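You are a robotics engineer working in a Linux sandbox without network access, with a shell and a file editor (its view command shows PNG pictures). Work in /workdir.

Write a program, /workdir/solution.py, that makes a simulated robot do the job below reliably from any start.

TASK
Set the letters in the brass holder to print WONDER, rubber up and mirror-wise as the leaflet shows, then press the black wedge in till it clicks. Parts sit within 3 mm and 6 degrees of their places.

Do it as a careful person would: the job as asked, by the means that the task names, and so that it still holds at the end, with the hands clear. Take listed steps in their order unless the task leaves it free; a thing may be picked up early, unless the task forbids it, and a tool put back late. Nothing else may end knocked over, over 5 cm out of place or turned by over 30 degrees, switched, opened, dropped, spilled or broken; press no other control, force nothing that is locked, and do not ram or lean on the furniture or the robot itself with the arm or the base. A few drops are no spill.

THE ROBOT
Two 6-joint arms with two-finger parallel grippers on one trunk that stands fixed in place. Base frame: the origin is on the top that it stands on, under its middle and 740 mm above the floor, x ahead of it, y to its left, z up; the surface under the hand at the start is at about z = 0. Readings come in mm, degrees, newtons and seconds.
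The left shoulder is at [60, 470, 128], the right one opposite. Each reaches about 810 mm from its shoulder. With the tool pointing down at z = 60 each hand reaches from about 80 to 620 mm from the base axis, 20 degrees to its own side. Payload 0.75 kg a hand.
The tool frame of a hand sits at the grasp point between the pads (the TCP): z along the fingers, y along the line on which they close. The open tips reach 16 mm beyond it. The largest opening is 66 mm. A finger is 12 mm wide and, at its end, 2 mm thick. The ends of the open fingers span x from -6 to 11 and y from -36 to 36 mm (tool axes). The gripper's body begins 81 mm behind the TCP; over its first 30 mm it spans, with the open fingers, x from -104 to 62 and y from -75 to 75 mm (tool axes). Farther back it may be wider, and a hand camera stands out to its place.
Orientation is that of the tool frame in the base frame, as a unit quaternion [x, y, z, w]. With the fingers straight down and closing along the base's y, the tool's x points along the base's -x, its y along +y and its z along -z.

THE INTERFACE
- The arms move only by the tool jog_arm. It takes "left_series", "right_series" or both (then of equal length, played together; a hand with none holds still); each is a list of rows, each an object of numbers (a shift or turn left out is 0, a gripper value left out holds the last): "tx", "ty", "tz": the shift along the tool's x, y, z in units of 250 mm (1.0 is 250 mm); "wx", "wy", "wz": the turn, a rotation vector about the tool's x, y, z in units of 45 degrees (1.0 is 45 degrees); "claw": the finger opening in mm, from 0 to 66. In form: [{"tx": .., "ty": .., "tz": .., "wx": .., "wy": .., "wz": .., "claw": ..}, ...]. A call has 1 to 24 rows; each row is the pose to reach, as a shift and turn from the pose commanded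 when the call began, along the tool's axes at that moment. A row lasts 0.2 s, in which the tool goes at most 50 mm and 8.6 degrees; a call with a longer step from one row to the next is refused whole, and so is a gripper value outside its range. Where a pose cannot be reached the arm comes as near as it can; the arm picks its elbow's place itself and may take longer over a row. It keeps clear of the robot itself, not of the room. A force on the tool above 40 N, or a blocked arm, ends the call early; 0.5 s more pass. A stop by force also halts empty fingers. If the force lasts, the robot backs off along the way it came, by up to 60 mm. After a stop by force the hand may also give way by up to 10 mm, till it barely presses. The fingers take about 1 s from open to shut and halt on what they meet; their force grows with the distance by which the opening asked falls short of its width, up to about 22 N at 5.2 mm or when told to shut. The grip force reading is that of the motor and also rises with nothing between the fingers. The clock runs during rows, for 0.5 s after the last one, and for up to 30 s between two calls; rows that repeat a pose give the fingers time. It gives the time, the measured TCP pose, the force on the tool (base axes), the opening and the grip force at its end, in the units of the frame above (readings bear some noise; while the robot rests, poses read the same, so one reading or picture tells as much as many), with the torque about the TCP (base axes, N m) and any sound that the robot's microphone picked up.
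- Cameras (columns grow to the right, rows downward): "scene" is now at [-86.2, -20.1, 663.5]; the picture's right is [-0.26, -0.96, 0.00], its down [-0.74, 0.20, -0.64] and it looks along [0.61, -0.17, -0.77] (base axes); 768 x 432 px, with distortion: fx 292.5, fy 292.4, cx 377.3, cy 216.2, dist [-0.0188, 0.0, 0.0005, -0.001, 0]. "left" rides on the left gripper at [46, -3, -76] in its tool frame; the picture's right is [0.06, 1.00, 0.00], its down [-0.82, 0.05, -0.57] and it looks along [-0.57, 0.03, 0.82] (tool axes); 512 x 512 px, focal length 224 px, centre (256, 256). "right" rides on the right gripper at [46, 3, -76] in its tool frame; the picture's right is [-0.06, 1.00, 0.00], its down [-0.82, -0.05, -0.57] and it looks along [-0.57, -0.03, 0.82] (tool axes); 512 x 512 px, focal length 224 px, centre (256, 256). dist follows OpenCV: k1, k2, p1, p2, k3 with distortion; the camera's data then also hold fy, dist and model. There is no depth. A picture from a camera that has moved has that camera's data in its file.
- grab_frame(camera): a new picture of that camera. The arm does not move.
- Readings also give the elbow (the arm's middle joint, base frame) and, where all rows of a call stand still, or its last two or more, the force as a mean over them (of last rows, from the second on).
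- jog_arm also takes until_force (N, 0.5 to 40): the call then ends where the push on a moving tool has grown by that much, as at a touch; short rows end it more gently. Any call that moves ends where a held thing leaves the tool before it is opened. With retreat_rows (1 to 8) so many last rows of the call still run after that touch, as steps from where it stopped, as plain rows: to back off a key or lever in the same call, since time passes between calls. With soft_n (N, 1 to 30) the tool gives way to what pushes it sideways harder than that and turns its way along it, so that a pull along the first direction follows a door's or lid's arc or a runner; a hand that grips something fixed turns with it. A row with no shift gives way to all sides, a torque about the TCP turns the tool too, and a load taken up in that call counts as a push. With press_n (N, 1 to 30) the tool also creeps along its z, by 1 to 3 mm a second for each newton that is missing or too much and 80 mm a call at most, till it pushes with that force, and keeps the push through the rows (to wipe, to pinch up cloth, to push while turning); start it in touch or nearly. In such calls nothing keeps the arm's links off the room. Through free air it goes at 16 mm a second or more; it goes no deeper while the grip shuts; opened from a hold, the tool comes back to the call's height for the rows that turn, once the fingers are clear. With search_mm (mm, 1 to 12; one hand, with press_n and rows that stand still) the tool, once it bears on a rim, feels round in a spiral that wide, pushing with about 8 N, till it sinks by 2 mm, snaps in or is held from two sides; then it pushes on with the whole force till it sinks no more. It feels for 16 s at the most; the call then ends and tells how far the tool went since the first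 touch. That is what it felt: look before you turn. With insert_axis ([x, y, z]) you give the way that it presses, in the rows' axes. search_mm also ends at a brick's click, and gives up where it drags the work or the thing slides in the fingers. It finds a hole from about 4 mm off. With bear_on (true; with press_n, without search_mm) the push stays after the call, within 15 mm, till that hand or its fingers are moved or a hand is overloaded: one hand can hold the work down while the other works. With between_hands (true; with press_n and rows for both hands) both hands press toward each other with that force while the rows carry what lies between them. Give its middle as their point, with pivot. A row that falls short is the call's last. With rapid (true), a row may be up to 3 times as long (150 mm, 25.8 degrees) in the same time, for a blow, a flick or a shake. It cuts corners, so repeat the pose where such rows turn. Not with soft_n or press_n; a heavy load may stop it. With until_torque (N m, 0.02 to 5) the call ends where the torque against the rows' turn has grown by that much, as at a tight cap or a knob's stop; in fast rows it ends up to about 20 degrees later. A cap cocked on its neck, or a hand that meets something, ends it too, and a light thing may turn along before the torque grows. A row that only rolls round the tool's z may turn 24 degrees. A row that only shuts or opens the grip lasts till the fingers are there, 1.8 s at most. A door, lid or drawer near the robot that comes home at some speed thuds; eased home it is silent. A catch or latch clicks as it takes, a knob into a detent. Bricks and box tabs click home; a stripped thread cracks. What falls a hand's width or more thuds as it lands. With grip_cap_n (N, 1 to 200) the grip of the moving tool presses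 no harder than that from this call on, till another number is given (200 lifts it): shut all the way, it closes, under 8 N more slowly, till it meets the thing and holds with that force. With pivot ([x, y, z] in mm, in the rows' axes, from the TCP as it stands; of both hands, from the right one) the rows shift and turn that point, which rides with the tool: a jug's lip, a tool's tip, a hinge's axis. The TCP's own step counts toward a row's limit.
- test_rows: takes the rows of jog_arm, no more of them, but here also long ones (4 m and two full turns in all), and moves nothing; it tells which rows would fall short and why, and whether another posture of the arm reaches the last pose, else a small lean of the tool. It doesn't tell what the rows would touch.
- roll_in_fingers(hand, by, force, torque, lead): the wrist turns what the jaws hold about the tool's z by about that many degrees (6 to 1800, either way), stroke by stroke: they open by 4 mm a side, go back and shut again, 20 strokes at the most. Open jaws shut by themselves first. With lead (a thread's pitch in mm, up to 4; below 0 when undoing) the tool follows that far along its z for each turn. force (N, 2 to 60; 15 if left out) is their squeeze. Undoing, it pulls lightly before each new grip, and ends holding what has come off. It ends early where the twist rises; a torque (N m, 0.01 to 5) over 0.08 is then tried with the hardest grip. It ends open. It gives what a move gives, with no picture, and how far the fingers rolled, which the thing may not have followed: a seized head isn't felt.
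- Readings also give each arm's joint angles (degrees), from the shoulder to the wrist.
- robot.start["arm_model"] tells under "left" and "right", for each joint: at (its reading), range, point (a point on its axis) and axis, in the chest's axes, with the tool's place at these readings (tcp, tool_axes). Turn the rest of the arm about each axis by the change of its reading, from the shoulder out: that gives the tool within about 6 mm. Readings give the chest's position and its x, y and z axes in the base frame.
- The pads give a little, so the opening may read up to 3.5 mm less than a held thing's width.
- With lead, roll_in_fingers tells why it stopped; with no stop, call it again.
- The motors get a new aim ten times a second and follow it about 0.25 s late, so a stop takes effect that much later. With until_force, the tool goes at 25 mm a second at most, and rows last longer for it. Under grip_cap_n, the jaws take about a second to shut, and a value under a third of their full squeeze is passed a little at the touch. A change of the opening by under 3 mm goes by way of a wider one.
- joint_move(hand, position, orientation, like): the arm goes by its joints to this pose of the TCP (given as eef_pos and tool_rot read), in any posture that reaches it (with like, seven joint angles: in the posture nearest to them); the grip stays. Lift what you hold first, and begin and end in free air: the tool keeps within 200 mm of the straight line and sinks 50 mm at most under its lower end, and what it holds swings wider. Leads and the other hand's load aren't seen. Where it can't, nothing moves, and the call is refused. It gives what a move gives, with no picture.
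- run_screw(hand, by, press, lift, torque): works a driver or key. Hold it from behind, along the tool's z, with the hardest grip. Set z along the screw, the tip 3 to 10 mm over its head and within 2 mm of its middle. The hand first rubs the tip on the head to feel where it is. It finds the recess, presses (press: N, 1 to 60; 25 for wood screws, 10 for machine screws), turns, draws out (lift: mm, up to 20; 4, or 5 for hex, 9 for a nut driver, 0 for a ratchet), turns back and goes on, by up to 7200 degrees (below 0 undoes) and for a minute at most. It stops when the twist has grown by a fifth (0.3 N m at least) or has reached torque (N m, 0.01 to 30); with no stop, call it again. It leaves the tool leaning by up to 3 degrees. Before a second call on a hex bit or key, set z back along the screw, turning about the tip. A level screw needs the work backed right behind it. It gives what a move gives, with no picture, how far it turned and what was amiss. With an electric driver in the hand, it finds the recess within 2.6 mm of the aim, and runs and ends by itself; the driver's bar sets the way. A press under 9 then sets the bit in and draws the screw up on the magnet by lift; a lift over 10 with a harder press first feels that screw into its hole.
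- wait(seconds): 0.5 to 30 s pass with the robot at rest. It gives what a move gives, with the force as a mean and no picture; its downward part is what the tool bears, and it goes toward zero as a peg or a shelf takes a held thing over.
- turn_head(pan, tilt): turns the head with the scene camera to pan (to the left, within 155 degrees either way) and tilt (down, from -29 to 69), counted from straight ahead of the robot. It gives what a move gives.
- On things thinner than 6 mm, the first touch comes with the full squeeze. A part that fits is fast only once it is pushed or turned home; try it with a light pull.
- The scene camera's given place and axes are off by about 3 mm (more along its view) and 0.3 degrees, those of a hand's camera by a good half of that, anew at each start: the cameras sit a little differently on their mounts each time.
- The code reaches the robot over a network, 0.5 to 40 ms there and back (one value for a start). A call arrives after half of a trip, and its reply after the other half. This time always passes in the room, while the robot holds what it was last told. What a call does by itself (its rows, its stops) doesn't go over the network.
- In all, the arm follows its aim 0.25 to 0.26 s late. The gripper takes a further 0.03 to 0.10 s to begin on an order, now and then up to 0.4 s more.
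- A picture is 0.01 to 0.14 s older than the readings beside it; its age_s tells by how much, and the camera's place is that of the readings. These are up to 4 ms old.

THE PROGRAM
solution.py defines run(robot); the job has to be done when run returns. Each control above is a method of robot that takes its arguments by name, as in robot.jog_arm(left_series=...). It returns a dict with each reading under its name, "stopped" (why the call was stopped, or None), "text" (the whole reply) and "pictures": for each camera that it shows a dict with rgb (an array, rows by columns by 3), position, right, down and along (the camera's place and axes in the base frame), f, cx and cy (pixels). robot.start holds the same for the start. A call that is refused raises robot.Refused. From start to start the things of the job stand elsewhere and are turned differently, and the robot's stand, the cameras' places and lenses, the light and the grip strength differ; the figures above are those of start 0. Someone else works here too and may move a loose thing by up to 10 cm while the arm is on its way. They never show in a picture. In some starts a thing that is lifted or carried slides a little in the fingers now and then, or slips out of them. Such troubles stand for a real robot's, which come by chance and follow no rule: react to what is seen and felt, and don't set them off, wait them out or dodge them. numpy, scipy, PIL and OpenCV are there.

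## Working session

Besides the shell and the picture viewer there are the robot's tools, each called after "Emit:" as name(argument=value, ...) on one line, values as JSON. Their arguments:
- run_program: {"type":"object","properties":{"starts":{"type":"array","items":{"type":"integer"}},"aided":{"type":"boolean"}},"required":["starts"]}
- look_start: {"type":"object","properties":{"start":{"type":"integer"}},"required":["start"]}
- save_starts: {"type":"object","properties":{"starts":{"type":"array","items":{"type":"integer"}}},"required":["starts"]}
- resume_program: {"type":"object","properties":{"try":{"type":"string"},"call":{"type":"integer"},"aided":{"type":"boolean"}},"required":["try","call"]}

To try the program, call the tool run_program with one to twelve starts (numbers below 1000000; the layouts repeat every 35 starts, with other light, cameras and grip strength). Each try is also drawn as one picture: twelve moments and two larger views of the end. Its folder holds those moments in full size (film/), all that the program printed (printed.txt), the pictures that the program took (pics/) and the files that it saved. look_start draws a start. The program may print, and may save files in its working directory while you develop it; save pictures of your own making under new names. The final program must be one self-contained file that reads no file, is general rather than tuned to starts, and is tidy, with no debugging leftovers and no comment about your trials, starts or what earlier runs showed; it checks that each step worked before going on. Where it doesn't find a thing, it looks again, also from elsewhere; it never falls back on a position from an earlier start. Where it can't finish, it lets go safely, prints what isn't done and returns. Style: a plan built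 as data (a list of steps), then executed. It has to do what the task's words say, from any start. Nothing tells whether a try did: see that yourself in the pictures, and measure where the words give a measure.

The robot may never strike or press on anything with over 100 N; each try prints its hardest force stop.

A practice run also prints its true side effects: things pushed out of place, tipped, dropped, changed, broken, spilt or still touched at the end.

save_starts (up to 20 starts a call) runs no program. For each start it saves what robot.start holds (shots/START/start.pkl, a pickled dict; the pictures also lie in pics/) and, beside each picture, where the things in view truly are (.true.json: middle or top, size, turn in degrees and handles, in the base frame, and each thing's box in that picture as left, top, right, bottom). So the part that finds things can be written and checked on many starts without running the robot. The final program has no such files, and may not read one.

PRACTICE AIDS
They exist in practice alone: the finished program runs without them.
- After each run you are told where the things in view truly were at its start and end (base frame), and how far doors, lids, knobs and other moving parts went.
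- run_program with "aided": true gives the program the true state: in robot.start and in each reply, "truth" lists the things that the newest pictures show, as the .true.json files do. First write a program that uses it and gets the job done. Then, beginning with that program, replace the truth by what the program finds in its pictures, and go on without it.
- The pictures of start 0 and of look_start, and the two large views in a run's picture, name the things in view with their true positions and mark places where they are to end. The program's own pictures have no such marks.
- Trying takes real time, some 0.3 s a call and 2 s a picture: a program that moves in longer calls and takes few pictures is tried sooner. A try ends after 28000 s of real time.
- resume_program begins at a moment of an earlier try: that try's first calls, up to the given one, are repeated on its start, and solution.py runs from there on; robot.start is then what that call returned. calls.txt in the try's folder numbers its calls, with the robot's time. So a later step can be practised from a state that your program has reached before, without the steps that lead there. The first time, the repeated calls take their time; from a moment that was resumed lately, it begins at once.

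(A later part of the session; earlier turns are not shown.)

View /workdir/my/m1.png

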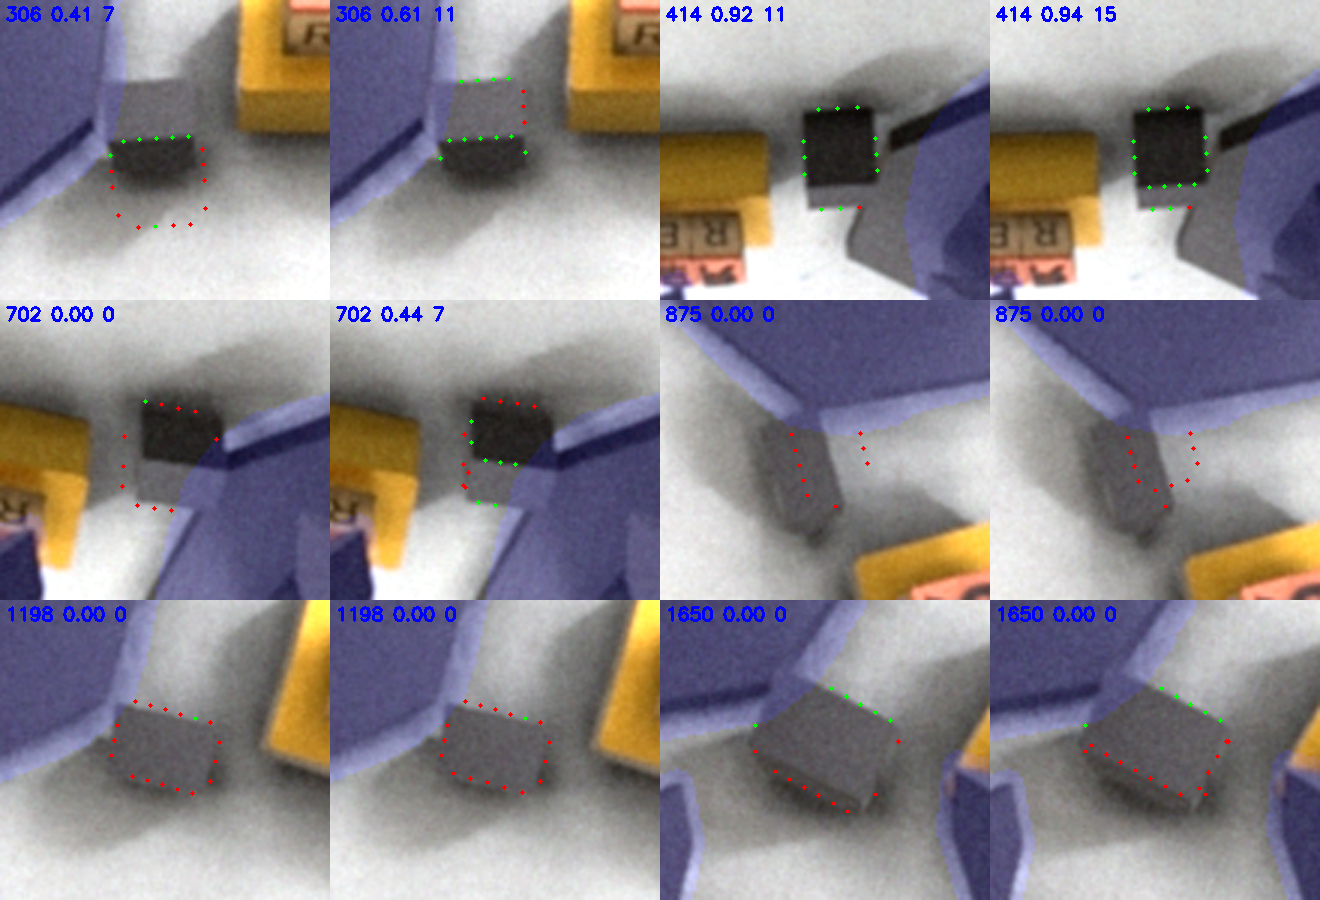

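```bash
cd /workdir && wc -l parts/* && cat parts/p4*
```

```text
  189 parts/p1.py
  381 parts/p2.py
  188 parts/p3.py
  543 parts/p4.py
  602 parts/p5.py
 1903 total
# --------------------------------------------------------------------------------------- the room

BODY = np.array([[[-30, -75, -112], [30, 75, -81]], [[-106, -23, -135], [-30, 23, -81]],
                 [[30, -10, -90], [62, 10, -66]], [[-32, -32, -220], [32, 32, -112]]], float)
BODY += np.array([[-8], [8]])                    # boxes round the hand, with a margin
FIXED = np.array([(10, 0, z, 28) for z in range(0, 480, 30)]        # balls round the head's post
                 + [(*shoulder[:2], z, 62) for shoulder in SHOULDER.values() for z in (40, 110)]
                 + [(*shoulder[:2] + 82 * spin((0, 0, angle))[:2, 0], 3, 18)
                    for shoulder in SHOULDER.values() for angle in range(0, 360, 15)])
RIM_BALLS = np.array([(x, y, RIM - 5, 5) for x in range(-72, 73, 6) for y in (-15, 15)]
                     + [(x, y, RIM - 5, 5) for x in (-72, 72) for y in (-8, 0, 8)], float)
RASTER = np.array([(x, y, 16) for x in (90, 200, 310, 420) for y in range(-520, 200, 130)
                   if x > 200 or y > -300]       # where to search: a grid, and round the arm's foot
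                  + [SHOULDER["right"] + spin((0, 0, angle)) @ (145, 0, -112)
                     for angle in (-35, 5, 45, 85)])
LEAFLET_LEAN, LONGEST_SPAN = np.radians(36), 594.0
FINGERTIP = np.array([3.0, 0.0, 17.0])
FINGER_EDGES = np.array([[-6.2, 0, 4], [10.7, 0, 4], [-1.5, 0, 16], [8.2, 0, 18]])   # by the row
RESTS = (np.eye(4), turn(y=90), turn(x=90), turn(x=180))             # upright, then tumbled
NEAR_HOLDER = np.array([(x, y, z) for x in range(-104, 105, 2) for y in range(-50, 51, 2)
                        for z in ((30, 51) if abs(x) < 80 and abs(y) < 22 else (10,))])
SET_BALLS = np.array(list(itertools.product((-1, 1), (-6, 6), (17, GLYPH_TOP - 5))))
GRASPS = sorted((abs(pitch) / 12 + abs(along) / 2 + abs(skew) * 0.6, pitch, along, skew)
                for pitch in (0, 12, -12, 24, -24, 34, -36, -48)
                for along in (0, 4, -4) for skew in (0, 15, -15, 30, -30))
TRAVEL_HEIGHT, LOOK_HEIGHT, LAST_LOOK = 100.0, 75.0, 26.0    # the last two: over a grasp
WIDE = 56.0                                      # the opening that goes round a piece in any pose
DETOUR = 5.0                                     # the cost of putting a piece down on the way
Setting = namedtuple("Setting", "cost facing entry end")     # entry and end: along the holder


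def finger_boxes(opening):
    one = np.array([[[-4, 0, 6], [10, 5, 18]], [[-7, 0, -6], [13, 12, 6]],
                    [[-15, 0, -30], [16, 24, -6]], [[-20, 0, -81], [20, 40, -30]]], float)
    one[..., 1] += opening / 2
    return np.concatenate([one, np.sort(one * (1, -1, 1), axis=1)])


def to_wrist(hand, tool):
    return tool[:3, 3] - HAND_LENGTH * tool[:3, 2] - SHOULDER[hand]


def within_reach(hand, tool):
    """A pose drawn in toward the shoulder as far as the arm needs it."""
    wrist = to_wrist(hand, tool)
    part = np.sqrt((LONGEST_SPAN - 4) ** 2 - wrist[2] ** 2) / np.hypot(*wrist[:2])
    return shift(*wrist[:2] * min(part - 1, 0)) @ tool


def raised(hand, tool, height):
    """A pose higher up: back along the tool, but plumb among the things where the arm has room."""
    cramped = apart(tool, pose(SHOULDER[hand])) < 160
    plumb = 0 if cramped else np.clip(60 - tool[2, 3], 0, height)
    return shift(z=plumb) @ tool @ shift(z=(height - plumb) / tool[2, 2])


def lifted(hand, tool, height):
    return within_reach(hand, raised(hand, tool, height))


def to_polar(hand, tool):
    """A pose as bearing and distance from the shoulder, height, heading and lean."""
    x, y, z = tool[:3, 3] - SHOULDER[hand]
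    joints = joints_for(hand, tool)
    heading = np.degrees(np.arctan2(-tool[0, 1], tool[1, 1]))
    heading = joints[0] - joints[5] + wrap(heading - joints[0] + joints[5])
    lean = spin_of(inverse(turn(z=heading) @ DOWN) @ tool)
    return np.r_[np.degrees(np.arctan2(y, x)), np.hypot(x, y), z, heading, lean]


def sweep(hand, stops):
    """The poses of a sweep round the shoulder through polar stops."""
    tools = []
    for a, b in zip(stops, stops[1:]):
        length = np.linalg.norm((np.radians(b[0] - a[0]) * max(a[1], b[1]), *(b - a)[1:3]))
        count = 1 + int(max(length / 30, np.linalg.norm((b - a)[3:]) / 7))
        for bearing, distance, z, heading, *lean in np.linspace(a, b, count + 1)[1:]:
            position = SHOULDER[hand] + spin((0, 0, bearing)) @ (distance, 0, z)
            tools.append(pose(position) @ turn(z=heading) @ DOWN @ turn(*lean))
    return tools


def sweeps(hand, start, goal):
    """Ways from one pose to another: the direct one, then ways over the open middle."""
    ends = to_polar(hand, start), to_polar(hand, goal)
    yield sweep(hand, ends)
    for z, turning in itertools.product((5, 100), (0, 1)):
        hubs = []
        for bearing, _, _, heading, *_ in ends:
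            inward = np.clip(bearing, *sorted(-SIDE[hand] * np.array([20, 60])))
            hubs.append(np.r_[inward, 330, z, heading + turning * (inward - bearing), 0, 0, 0])
        yield sweep(hand, (ends[0], *hubs, ends[1]))


def pitch_of(tool):
    """How far a tool is turned from straight down about the line on which its fingers close."""
    return np.degrees(np.arctan2(tool[2, 0], -tool[2, 2]))


def grasp_width(name, hold):
    return np.ptp(SHAPES[name].corners @ hold[:3, 1])


def holds(name, piece):
    """The ways to take a piece from above, as (effort, the tool's pose in the piece's frame)."""
    corners = carry(piece, SHAPES[name].corners)
    x, y, _ = carry(piece, SHAPES[name].middle)
    z = corners[:, 2].min() + np.clip(np.ptp(corners[:, 2]) - 6, 11, 22)
    for effort, pitch, along, skew in GRASPS:
        for axis, side in itertools.product(np.argsort(abs(piece[2, :3]))[:2], (90, -90)):
            heading = np.degrees(np.arctan2(piece[1, axis], piece[0, axis])) + side + skew
            tip = upright(x, y, heading, z) @ shift(x=along) @ turn(y=pitch) @ DOWN @ shift(z=6)
            yield effort, inverse(piece) @ tip @ pose(-FINGERTIP)


def gripped(name, hold, opening):
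    """A hold after the fingers have centred the piece and, if they have shut so far, squared it."""
    middle, piece = SHAPES[name].middle, inverse(hold)
    square = turned(piece, righting(piece, axis=1), middle)
    if opening < grasp_width(name, inverse(square)) + 0.5:
        piece = square
    return inverse(shift(y=-carry(piece, middle)[1]) @ piece)


class Room:
    """What is known of the things on the table."""

    def __init__(self, arms):
        self.arms = arms
        self.wall, self.leaflet = -590.0, upright(430, -200, 0)      # taken as near, till seen
        self.holder = None
        self.row = []            # the pieces that are set
        self.slack = 0.0         # how far they stand from the holder's plain end
        self.pieces = {}         # the poses of the loose ones that have been told apart
        self.touched = set()     # the pieces that may have tumbled
        self.stopovers = []      # the pieces that have been put down on the way
        self.failed = []         # the hands and tool poses of grasps and looks that have failed
        self.spots = []          # where something small has been seen
        self.shades = []         # a raster over the table, what the head sees worst coming first

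    def on_table(self, points):
        """Whether points lie in the part of the table that belongs to this job."""
        x, y = points[..., 0], points[..., 1]
        behind_arm = (x < 150) & (y < -510)
        return ((carry(inverse(self.leaflet), points)[..., 0] < -4) & (np.hypot(x, y) > 70)
                & (x > -40) & (y > self.wall + 8) & (y < 235) & ~behind_arm)

    def in_holder(self, point, margin=0.0):
        if self.holder is None:
            return False
        x, y, _ = abs(carry(inverse(self.holder), point))
        return bool(x < HOLDER_LENGTH / 2 + margin and y < HOLDER_WIDTH / 2 + margin)

    def seat(self, name):
        return self.holder @ shift(slot(name) + self.slack, 0, FLOOR)

    def middle(self, name):
        return carry(self.pieces[name], SHAPES[name].middle)

    def map_bounds(self, view):
        """Find the dark foot of the side wall and the bright foot of the leaflet."""
        ys = np.arange(-700.0, -540.0)
        floor = np.stack(np.broadcast_arrays(np.arange(200.0, 460, 5)[:, None], ys, 0), -1)
        profile = np.median(view.sample(view.grey, floor), 0)
        self.wall = ys[np.argmax(gaussian_filter1d(profile, 14) - gaussian_filter1d(profile, 3))]
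        places = nudges(upright(0, -200, 0), range(360, 620, 3), [0], range(-12, 13))
        line = np.array([(x, y, 0, 1) for y in range(-150, 151, 10) for x in (-5, 5)])
        grey = view.sample(view.grey, np.einsum("nij,pj->npi", places[:, :3], line))
        step = np.minimum(grey[:, 1::2] - grey[:, ::2], 50).mean(1)
        self.leaflet = places[np.argmax(step - 0.05 * places[:, 0, 3])]

    def map_holder(self, view, table):
        """Find the holder, but not which way round it lies; tells whether it was found."""
        fits = []
        masks = [view.yellowness > BRASS] + [view.warmth > 0.3] * bool(self.row)
        for pixels in itertools.chain(*(view.blobs(table & mask, 80) for mask in masks)):
            (x, y), (a, b), yaw = cv2.minAreaRect(np.float32(view.drop(pixels, 15)[:, :2]))
            if max(a, b) > 65:
                places = nudges(upright(x, y, yaw + 90 * (b > a)), range(-52, 53, 4),
                                range(-9, 10, 3), range(-12, 13, 2))
                guess = view.best_outline(HOLDER, places)
                fits.append(view.fit(HOLDER, guess, (0.1, 0.1, 4, 6, 6, 0.5), (3, 2, 2)))
        fit = max(fits, key=lambda fit: fit.count, default=None)
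        if fit is None or fit.share < 0.4:
            return False
        if self.holder is None:
            self.holder = upright(*fit.pose[:2, 3], yaw_of(fit.pose))
        swing = wrap(yaw_of(fit.pose) - yaw_of(self.holder), 180)
        if apart(fit.pose, self.holder) > 12 or abs(swing) > 8:
            self.holder = upright(*fit.pose[:2, 3], yaw_of(self.holder) + swing)
        return True

    def survey(self, view):
        """Take stock from the head's picture; tells whether the holder is in it."""
        self.map_bounds(view)
        table = self.on_table(view.ground()) & (view.blind == 0)
        found = self.map_holder(view, table)
        for pixels in itertools.chain(*view.things(table & ~self.holder_mask(view), 12)):
            points = view.drop(pixels, 16)
            if np.ptp(points, axis=0).max() < 70:
                self.spots = self.spots_beyond(points.mean(0), 12) + [points.mean(0)]
        around = np.array(list(itertools.product(range(-60, 61, 10), range(-60, 61, 10), [0])))
        light = view.sample(view.grey, RASTER[:, None] + around).mean(1)
        self.shades = list(filter(self.on_table, RASTER[np.argsort(light)]))
        return found

    def holder_mask(self, view):
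        """The pixels that may show the holder and the row in it."""
        mask = np.zeros_like(view.blind)
        if self.holder is not None:
            margin = int(10 * view.focal[0] / np.linalg.norm((view.camera - self.holder)[:3, 3]))
            view.cover(mask, carry(self.holder, HOLDER.corners), margin)
            for name in self.row:
                view.cover(mask, carry(self.seat(name), SHAPES[name].corners), margin)
        return mask > 0

    def legibility(self, view, holder, blind):
        """How well the letters of the row read if the holder lies so; fair if none is in view."""
        matches = []
        for letter in self.row[:LETTERS]:
            seat = holder @ inverse(self.holder) @ self.seat(letter)
            if not view.hidden(view.project(carry(seat, TOPS[letter].corners)), blind).any():
                matches.append(view.reads(letter, seat))
        return np.mean(matches or 0.6)

    def read(self, view, tilt):
        """The loose stamps that stand in a hand's picture, as (letter, fit), the nearest first."""
        found = []
        for top, a, b in view.rubber_tops():
            point = carry(top, (0, 0, RUBBER_TOP))
            if self.on_table(point) and not self.in_holder(point) and view.shows(point):
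                found.append(view.read_stamp(top, a, b, tilt))
        return sorted((stamp for stamp in found if stamp and stamp[0] not in self.row),
                      key=lambda stamp: apart(stamp[1].pose, view.camera))

    def notice(self, view, tilt):
        """Note what a hand's picture shows, and strike out what has gone.

        Gives the patches of wood that are no standing stamp.
        """
        seen, known = {}, np.uint8(self.holder_mask(view))
        for letter, fit in self.read(view, tilt):
            seen[letter] = fit.pose
            view.cover(known, carry(fit.pose, SHAPES[letter].corners))
        warm, dark = view.things(self.on_table(view.ground()) & ((known | view.blind) == 0), 90)
        warm = [view.drop(pixels, 14).mean(0) for pixels in warm]
        spots = list(warm)
        wedge = self.spot_wedge(view, [view.drop(pixels, 16).mean(0) for pixels in dark], tilt)
        if wedge is not None:
            seen[WEDGE] = wedge
            spots.append(carry(wedge, SHAPES[WEDGE].middle))
        self.spots = [spot for spot in self.spots if not view.shows(spot, 20)]
        self.spots += [spot for spot in spots if view.shows(spot, 20)]
        for name in list(self.pieces):
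            point = self.middle(name)
            if view.shows(point, 20) and all(np.linalg.norm(point - spot) > 24 for spot in spots):
                self.forget(name)
        for name, place in seen.items():
            self.note(name, place)
        return warm

    def spot_wedge(self, view, spots, tilt):
        """The pose of the loose wedge where it was before, or at one of these dark spots."""
        known = WEDGE in self.pieces and view.shows(self.middle(WEDGE), 16)
        rests, least, fits = RESTS[:1], 0.7, []
        if WEDGE in self.touched:
            rests, least = RESTS, 0.6
            fits += [view.make_out(SHAPES[WEDGE], [self.pieces[WEDGE]], tilt, 0.7)] if known else []
        for spot in spots * (WEDGE not in self.row and not any(fits)):
            if view.shows(spot, 16):
                found = [view.make_out(SHAPES[WEDGE], lying(WEDGE, spot, [rest]), tilt, least)
                         for rest in rests]
                fits += found if any(found) else [
                    view.make_out(TOPS[WEDGE], lying(WEDGE, spot, rests[:1]), tilt, 0.8)]
        if known and not any(fits):
            fits.append(view.make_out(TOPS[WEDGE], [self.pieces[WEDGE]], tilt, 0.55))
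        core = 0.7 * SHAPES[WEDGE].corners + 0.3 * SHAPES[WEDGE].middle
        fits = [fit for fit in fits
                if fit and view.sample(view.warmth, carry(fit.pose, core)).mean() < 0.15]
< truncated lines 287-296 >
...ther].corners))
        scale = view.focal[0] / np.linalg.norm((view.camera - self.holder)[:3, 3])
        stroke = np.ones((1 + 2 * int(3 * scale),) * 2)
        if name == WEDGE:
            black = (view.grey < BLACK + 15) & (view.warmth < 0.15)
            odd = cv2.morphologyEx(np.uint8(black), cv2.MORPH_OPEN, stroke)
        else:
            warm = (view.warmth > 0.3) & (view.redness > 0.05) & (view.yellowness < BRASS)
            wood = cv2.morphologyEx(np.uint8(warm & (view.redness < 0.2)), cv2.MORPH_OPEN, stroke)
            odd = cv2.morphologyEx(np.uint8(warm), cv2.MORPH_CLOSE, stroke)
            odd = odd * np.where(row > tops * wood, 0.3, 1)
        odd = cv2.GaussianBlur(np.float32(odd * (known == 0)), (0, 0), 6 * scale)
        (x, y, z), end = NEAR_HOLDER.T, row_end(len(self.row)) + self.slack
        in_row = (self.slack - CHANNEL_END < x) & (x < end) & (abs(y) < DEPTH / 2 + 2)
        possible = np.where(z > FLOOR + GLYPH_TOP, x < end + 6, ~in_row)
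        return possible * view.sample(odd, carry(self.holder, NEAR_HOLDER))

    def note(self, name, place):
        point = carry(place, SHAPES[name].middle)
        rotation = turn(*righting(place)) @ pose(rotation=place[:3, :3])
        self.pieces[name] = SHAPES[name].resting(rotation, *point[:2])

    def spots_beyond(self, point, distance):
        return [spot for spot in self.spots if np.hypot(*(spot - point)[:2]) > distance]

    def strangers(self):
        """The spots at which no known piece stands."""
        return [spot for spot in self.spots if not self.in_holder(spot, 6) and all(
            np.hypot(*(spot - self.middle(name))[:2]) > 26 for name in self.pieces)]

    def lose(self, name):
        """Count a piece among the unknown things again; it may have tumbled."""
        if name in self.pieces:
            point = self.middle(name)
            self.forget(name)
            self.spots.append(point)
        self.touched.add(name)

    def forget(self, name):
        self.spots = self.spots_beyond(self.middle(name), 20)
        del self.pieces[name]

    def balls(self, without=None, holder=True):
        """Balls (x, y, z, radius) round all that stands about."""
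        balls = [FIXED] + [[(*spot, 16)] for spot in self.strangers()]
        balls += [[(*self.middle(name), 16)] for name in self.pieces if name != without]
        if holder and self.holder is not None:
            balls.append(np.c_[carry(self.holder, RIM_BALLS[:, :3]), RIM_BALLS[:, 3]])
            for name in self.row:
                centres = carry(self.seat(name), SET_BALLS * (WIDTH[name] / 2 - 5, 1, 1))
                balls.append(np.c_[centres, np.full(len(centres), 5)])
        return np.vstack(balls)

    def clearance(self, hand, tool, opening, balls):
        """How many mm a pose is from touching something or from the arm's limits."""
        joints = joints_for(hand, tool)
        limits = (LONGEST_SPAN - np.linalg.norm(to_wrist(hand, tool)), joints[4] - 14,
                  3 * np.min((joints - JOINT_RANGE[0], JOINT_RANGE[1] - joints)) - 24)
        swing, shoulder = np.radians(joints[:2])
        crook = (SHOULDER[hand][1] + UPPER_ARM[2] * np.sin(swing) * np.sin(shoulder)
                 - max(42, 62 * np.cos(swing)))  # the upper arm's corner, toward the wall
        boxes = np.concatenate([BODY, finger_boxes(opening)])
        local = carry(inverse(tool), balls[:, :3])[:, None]
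        outside = np.maximum(np.maximum(boxes[:, 0] - local, local - boxes[:, 1]), 0)
        loose = (np.linalg.norm(outside, axis=-1) - balls[:, 3:]).min()
        corners = carry(tool, boxes[:, np.indices((2, 2, 2)).reshape(3, 8).T, range(3)])
        _, y, z = corners.reshape(-1, 3).T
        behind = carry(inverse(self.leaflet), corners)[..., 0].ravel()
        leaflet = z * np.sin(LEAFLET_LEAN) - behind * np.cos(LEAFLET_LEAN)
        other_job = np.minimum(np.maximum(235 - y, z - 60), np.maximum(275 - y, z - 145))
        return min(*limits, crook - self.wall, loose, z.min(), y.min() - self.wall - 4,
                   leaflet.min(), other_job.min())

    def strain(self, hand, tools, opening, balls, leeway=4):
        """What it costs to bring the tool to these poses; infinite where it does not fit."""
        least = np.inf
        for tool in tools:
            least = min(least, self.clearance(hand, tool, opening, balls))
            if least < -leeway:
                return np.inf
        if not all(self.arms[hand].can_take(tool, min(5, 10 - leeway)) for tool in tools):
            return np.inf
        return max(0, 12 - least) / 8 + max(0, -least) * 2 + 0.5 * (hand == "left")

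    def ways(self, hand, goal, opening):
        """The ways to a goal that touch nothing, as (how much roomier they could be, poses)."""
        start, above = (lifted(hand, tool, max(0, TRAVEL_HEIGHT - tool[2, 3]))
                        for tool in (self.arms[hand].tool(), goal))
        balls = self.balls()
        enough = min(12, *(self.clearance(hand, tool, opening, balls) for tool in (start, above)))
        for tools in sweeps(hand, start, above):
            least = min(self.clearance(hand, tool, opening, balls) for tool in tools)
            if least > min(enough, 0) - 12:
                yield enough - least, [start, *tools, goal]

    def route(self, hand, goal, opening):
        """The poses of the first way to a goal that is roomy, or else of the roomiest."""
        ways = []
        for lack, tools in self.ways(hand, goal, opening):
            ways.append((lack + 100 * (not all(map(self.arms[hand].can_take, tools[1:-1]))), tools))
            if ways[-1][0] < 2:
                break
        if not ways:
            raise Trouble(f"the {hand} arm has no clear way")
        return min(ways, key=lambda way: way[0])[1]

    def viewpoint(self, arm, point, distance, headings=range(0, 360, 30), suits=None):
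        """A hand and a pose from which its camera has a point in the clear part of its picture.

        suits, if given, tells which directions from the point to the camera will do.
        """
        balls, options, least, best = self.balls(), [], np.inf, None
        for hand, heading, pitch, aside in itertools.product(SIDE, headings, (0, 18, -18, -34),
                                                             (0, 60, -60)):
            tool = (pose(point) @ turn(z=heading) @ turn(y=pitch) @ DOWN
                    @ shift(0.09 * distance - 46, aside, 76 - distance))
            rolling = abs(joints_for(hand, tool)[5] - arm.joints()[5]) / 150
            effort = abs(pitch) / 12 + abs(aside) / 40 + (rolling if hand == arm.hand else 3)
            if not suits or suits(direction(point, tool @ self.arms[hand].mount)):
                options.append((effort + self.bad_luck(hand, tool), hand, tool))
        for effort, hand, tool in sorted(options, key=lambda option: option[0]):
            cost = effort + (self.strain(hand, [tool], 60, balls) if effort < least else 0)
            if cost < least and any(self.ways(hand, tool, 60)):
                least, best = cost, (hand, tool)
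        return best

    def table_strain(self, hand, name, piece, hold, leeway=4):
        tools = [piece @ hold, *(lifted(hand, piece @ hold, z) for z in (LAST_LOOK, LOOK_HEIGHT))]
        return self.strain(hand, tools, grasp_width(name, hold) + 13, self.balls(name), leeway)

    def setting(self, hand, name, hold, leeway=0):
        """The best way to set a piece that is held so, if there is one.

        Where the plain end is hard to get at, the row stays short of it until later pieces push it.
        """
        if (abs(hold[1, 1]) < 0.99 or hold[2, 2] > -0.75
                or carry(hold, FINGERTIP)[2] < RIM - FLOOR + 1.5):
            return None
        balls, best = self.balls(without=name, holder=False), Setting(np.inf, None, 0, 0)
        most = min(most_slack(name), self.slack if self.row else np.inf)
        for slack, half in itertools.product(np.unique(np.minimum(range(0, 100, 15), most)),
                                             range(1 + (name in TWO_WAY))):
            end = slot(name) + slack
            entry = slot(name) + GAP + (self.slack if self.row else slack)
            cost, facing = slack / 25, turn(z=180 * half)
            if name == WEDGE:
                entry = end = slot(name) + self.slack / 2
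            if name == WEDGE or self.row and self.slack - slack > 5:
                overhang = -carry(facing @ hold, FINGER_EDGES)[:, 0].min() - WIDTH[name] / 2
                cost += 2 * max(0, overhang + 2.5)       # the piece should meet the row, no finger
            if cost < best.cost:
                tools = [self.holder @ shift(x, 0, FLOOR + z) @ facing @ hold
                         for x, z in ((end, 0), (entry, 0), (entry, 36))]
                tools.append(lifted(hand, tools[0], 55))
                stretch = max(np.linalg.norm(to_wrist(hand, tool)) for tool in tools[:2]) - 545
                cost += max(0, stretch) / 10 + self.strain(hand, tools, DEPTH + 10, balls, leeway)
                if cost < best.cost:
                    best = Setting(cost, facing, entry, end)
        return best if best.cost < np.inf else None

    def free_places(self, name):
        """Roomy places on the table, the handiest first."""
        balls = self.balls(without=name)
        places = np.array([(x, y, 16) for x in range(110, 450, 30) for y in range(-390, 160, 30)
                           if np.hypot(x - 60, abs(y) - 470) > 225])
        room = (np.linalg.norm(places[:, None] - balls[:, :3], axis=-1) - balls[:, 3]).min(1)
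        room = np.minimum(room, -carry(inverse(self.leaflet), places)[:, 0] - 30)
        cost = np.linalg.norm(places - (280, -100, 16), axis=1) - 4 * np.minimum(room, 65)
        return places[np.argsort(cost)][room[np.argsort(cost)] > 28]

    def best_setters(self, name):
        """The few hands and holds that take and set a piece most easily, as (cost, hand, hold)."""
        ways, least = [], np.inf
        for effort, hold in itertools.takewhile(lambda way: 2 * way[0] < least + 2.5,
                                                holds(name, np.eye(4))):
            for hand in SIDE:
                if setting := self.setting(hand, name, hold):
                    ways.append((2 * effort + setting.cost, hand, hold))
                    least = min(least, ways[-1][0])
        return sorted((way for way in ways if way[0] < least + 2.5), key=lambda way: way[0])

    def stopover(self, hand, name, hold, piece):
        """A pose on the table from which a piece that is held so is nearer to being set."""
        rests = [piece @ turn(*hold[:3, 1] * angle) for angle in (0, 90, -90)]
        rests = [pose(rotation=spin(righting(rest)) @ rest[:3, :3]) for rest in rests]
        rest = min(rests, key=lambda rest: lean_of(rest) + 1000 * (abs(pitch_of(rest @ hold)) > 64))
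        pitch = pitch_of(rest @ hold)            # what the wrist can't turn, the piece tips back
        rest = rest @ turn(*hold[:3, 1] * (np.clip(pitch, -52, 38) - pitch))
        z = max(0, 7 - carry(SHAPES[name].resting(rest, 0, 0) @ hold, FINGERTIP)[2])
        setters = self.best_setters(name) if lean_of(rest) < 45 else []
        opening, least, best = self.arms[hand].value("grip_width"), np.inf, None
        for x, y, _ in self.free_places(name):
            for yaw in range(0, 360, 30):
                goal = SHAPES[name].resting(turn(z=yaw) @ rest, x, y, z)
                if (cost := self.table_strain(hand, name, goal, hold)) < least:
                    flat = turned(goal, righting(goal), (0, 0, 0))
                    onward = (way[0] - setters[0][0] + self.table_strain(way[1], name, flat, way[2])
                              for way in setters)
                    cost += min(*onward, 4 * DETOUR) if setters else 0
                    above = lifted(hand, goal @ hold, 45)
                    if cost < least and any(self.ways(hand, above, opening)):
                        least, best = cost, goal
            if least < 1.6:
                break
        return best

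    def bad_luck(self, hand, tool):
        """What it costs to try a grasp or a look that is much like those that have failed."""
        return 2 * DETOUR * sum(np.linalg.norm((tool - failed)[:3, 3]) < 22
                                and angle_between(tool, failed) < 19
                                for other, failed in self.failed if other == hand)

    def best_grab(self, name, point):
        """A hand, a stand-in for the piece's pose and a hold, to close on what is at a point."""
        balls, least, best = self.balls(), np.inf, None
        for higher, hand in itertools.product((0, 3), SIDE):
            piece = upright(*point[:2], yaw_of(self.holder), point[2] - 20 + higher)
            for effort, hold in itertools.takewhile(lambda way: way[0] < least, holds(name, piece)):
                tool = piece @ hold
                cost = effort + higher / 2 + self.bad_luck(hand, tool)
                if cost < least and all(self.clearance(hand, tool, opening, balls) > 2
                                        for opening in (14, 35)):
                    above = lifted(hand, tool, LOOK_HEIGHT)
                    cost += self.strain(hand, [tool, lifted(hand, tool, 20), above], WIDE, balls, 0)
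                    if cost < least and any(self.ways(hand, above, WIDE)):
                        least, best = cost, (hand, piece, hold)
        return best

    def best_pick(self, name, piece):
        """The cheapest hand and hold to pick a piece up with, and whether they can set it."""
        least, best, setters = np.inf, None, self.best_setters(name)
        detour = DETOUR * (1 + self.stopovers.count(name)) + (setters[0][0] if setters else 0)
        for effort, hold in itertools.takewhile(lambda way: way[0] < least, holds(name, piece)):
            for hand in SIDE:
                cost = effort + self.bad_luck(hand, piece @ hold)
                if cost < least:
                    cost += self.table_strain(hand, name, piece, hold)
                if cost < least:
                    onward = detour * (1 if lean_of(piece) < 45 else 2 - self.rights(piece, hold))
                    setting = lean_of(piece) < 45 and self.setting(hand, name, hold)
                    direct = bool(setting) and effort + setting.cost < onward
                    cost += effort + setting.cost if direct else onward
                    above = lifted(hand, piece @ hold, LOOK_HEIGHT)
                    if cost < least and any(self.ways(hand, above, grasp_width(name, hold) + 13)):
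                        least, best = cost, (hand, hold, direct)
        return best

    @staticmethod
    def rights(piece, hold):
        """Whether a quarter turn of the wrist brings a tumbled piece nearer to standing."""
        rests = (piece @ turn(*hold[:3, 1] * angle) for angle in (90, -90))
        return any(lean_of(rest) < lean_of(piece) - 45 and abs(pitch_of(rest @ hold)) < 57
                   for rest in rests)
```

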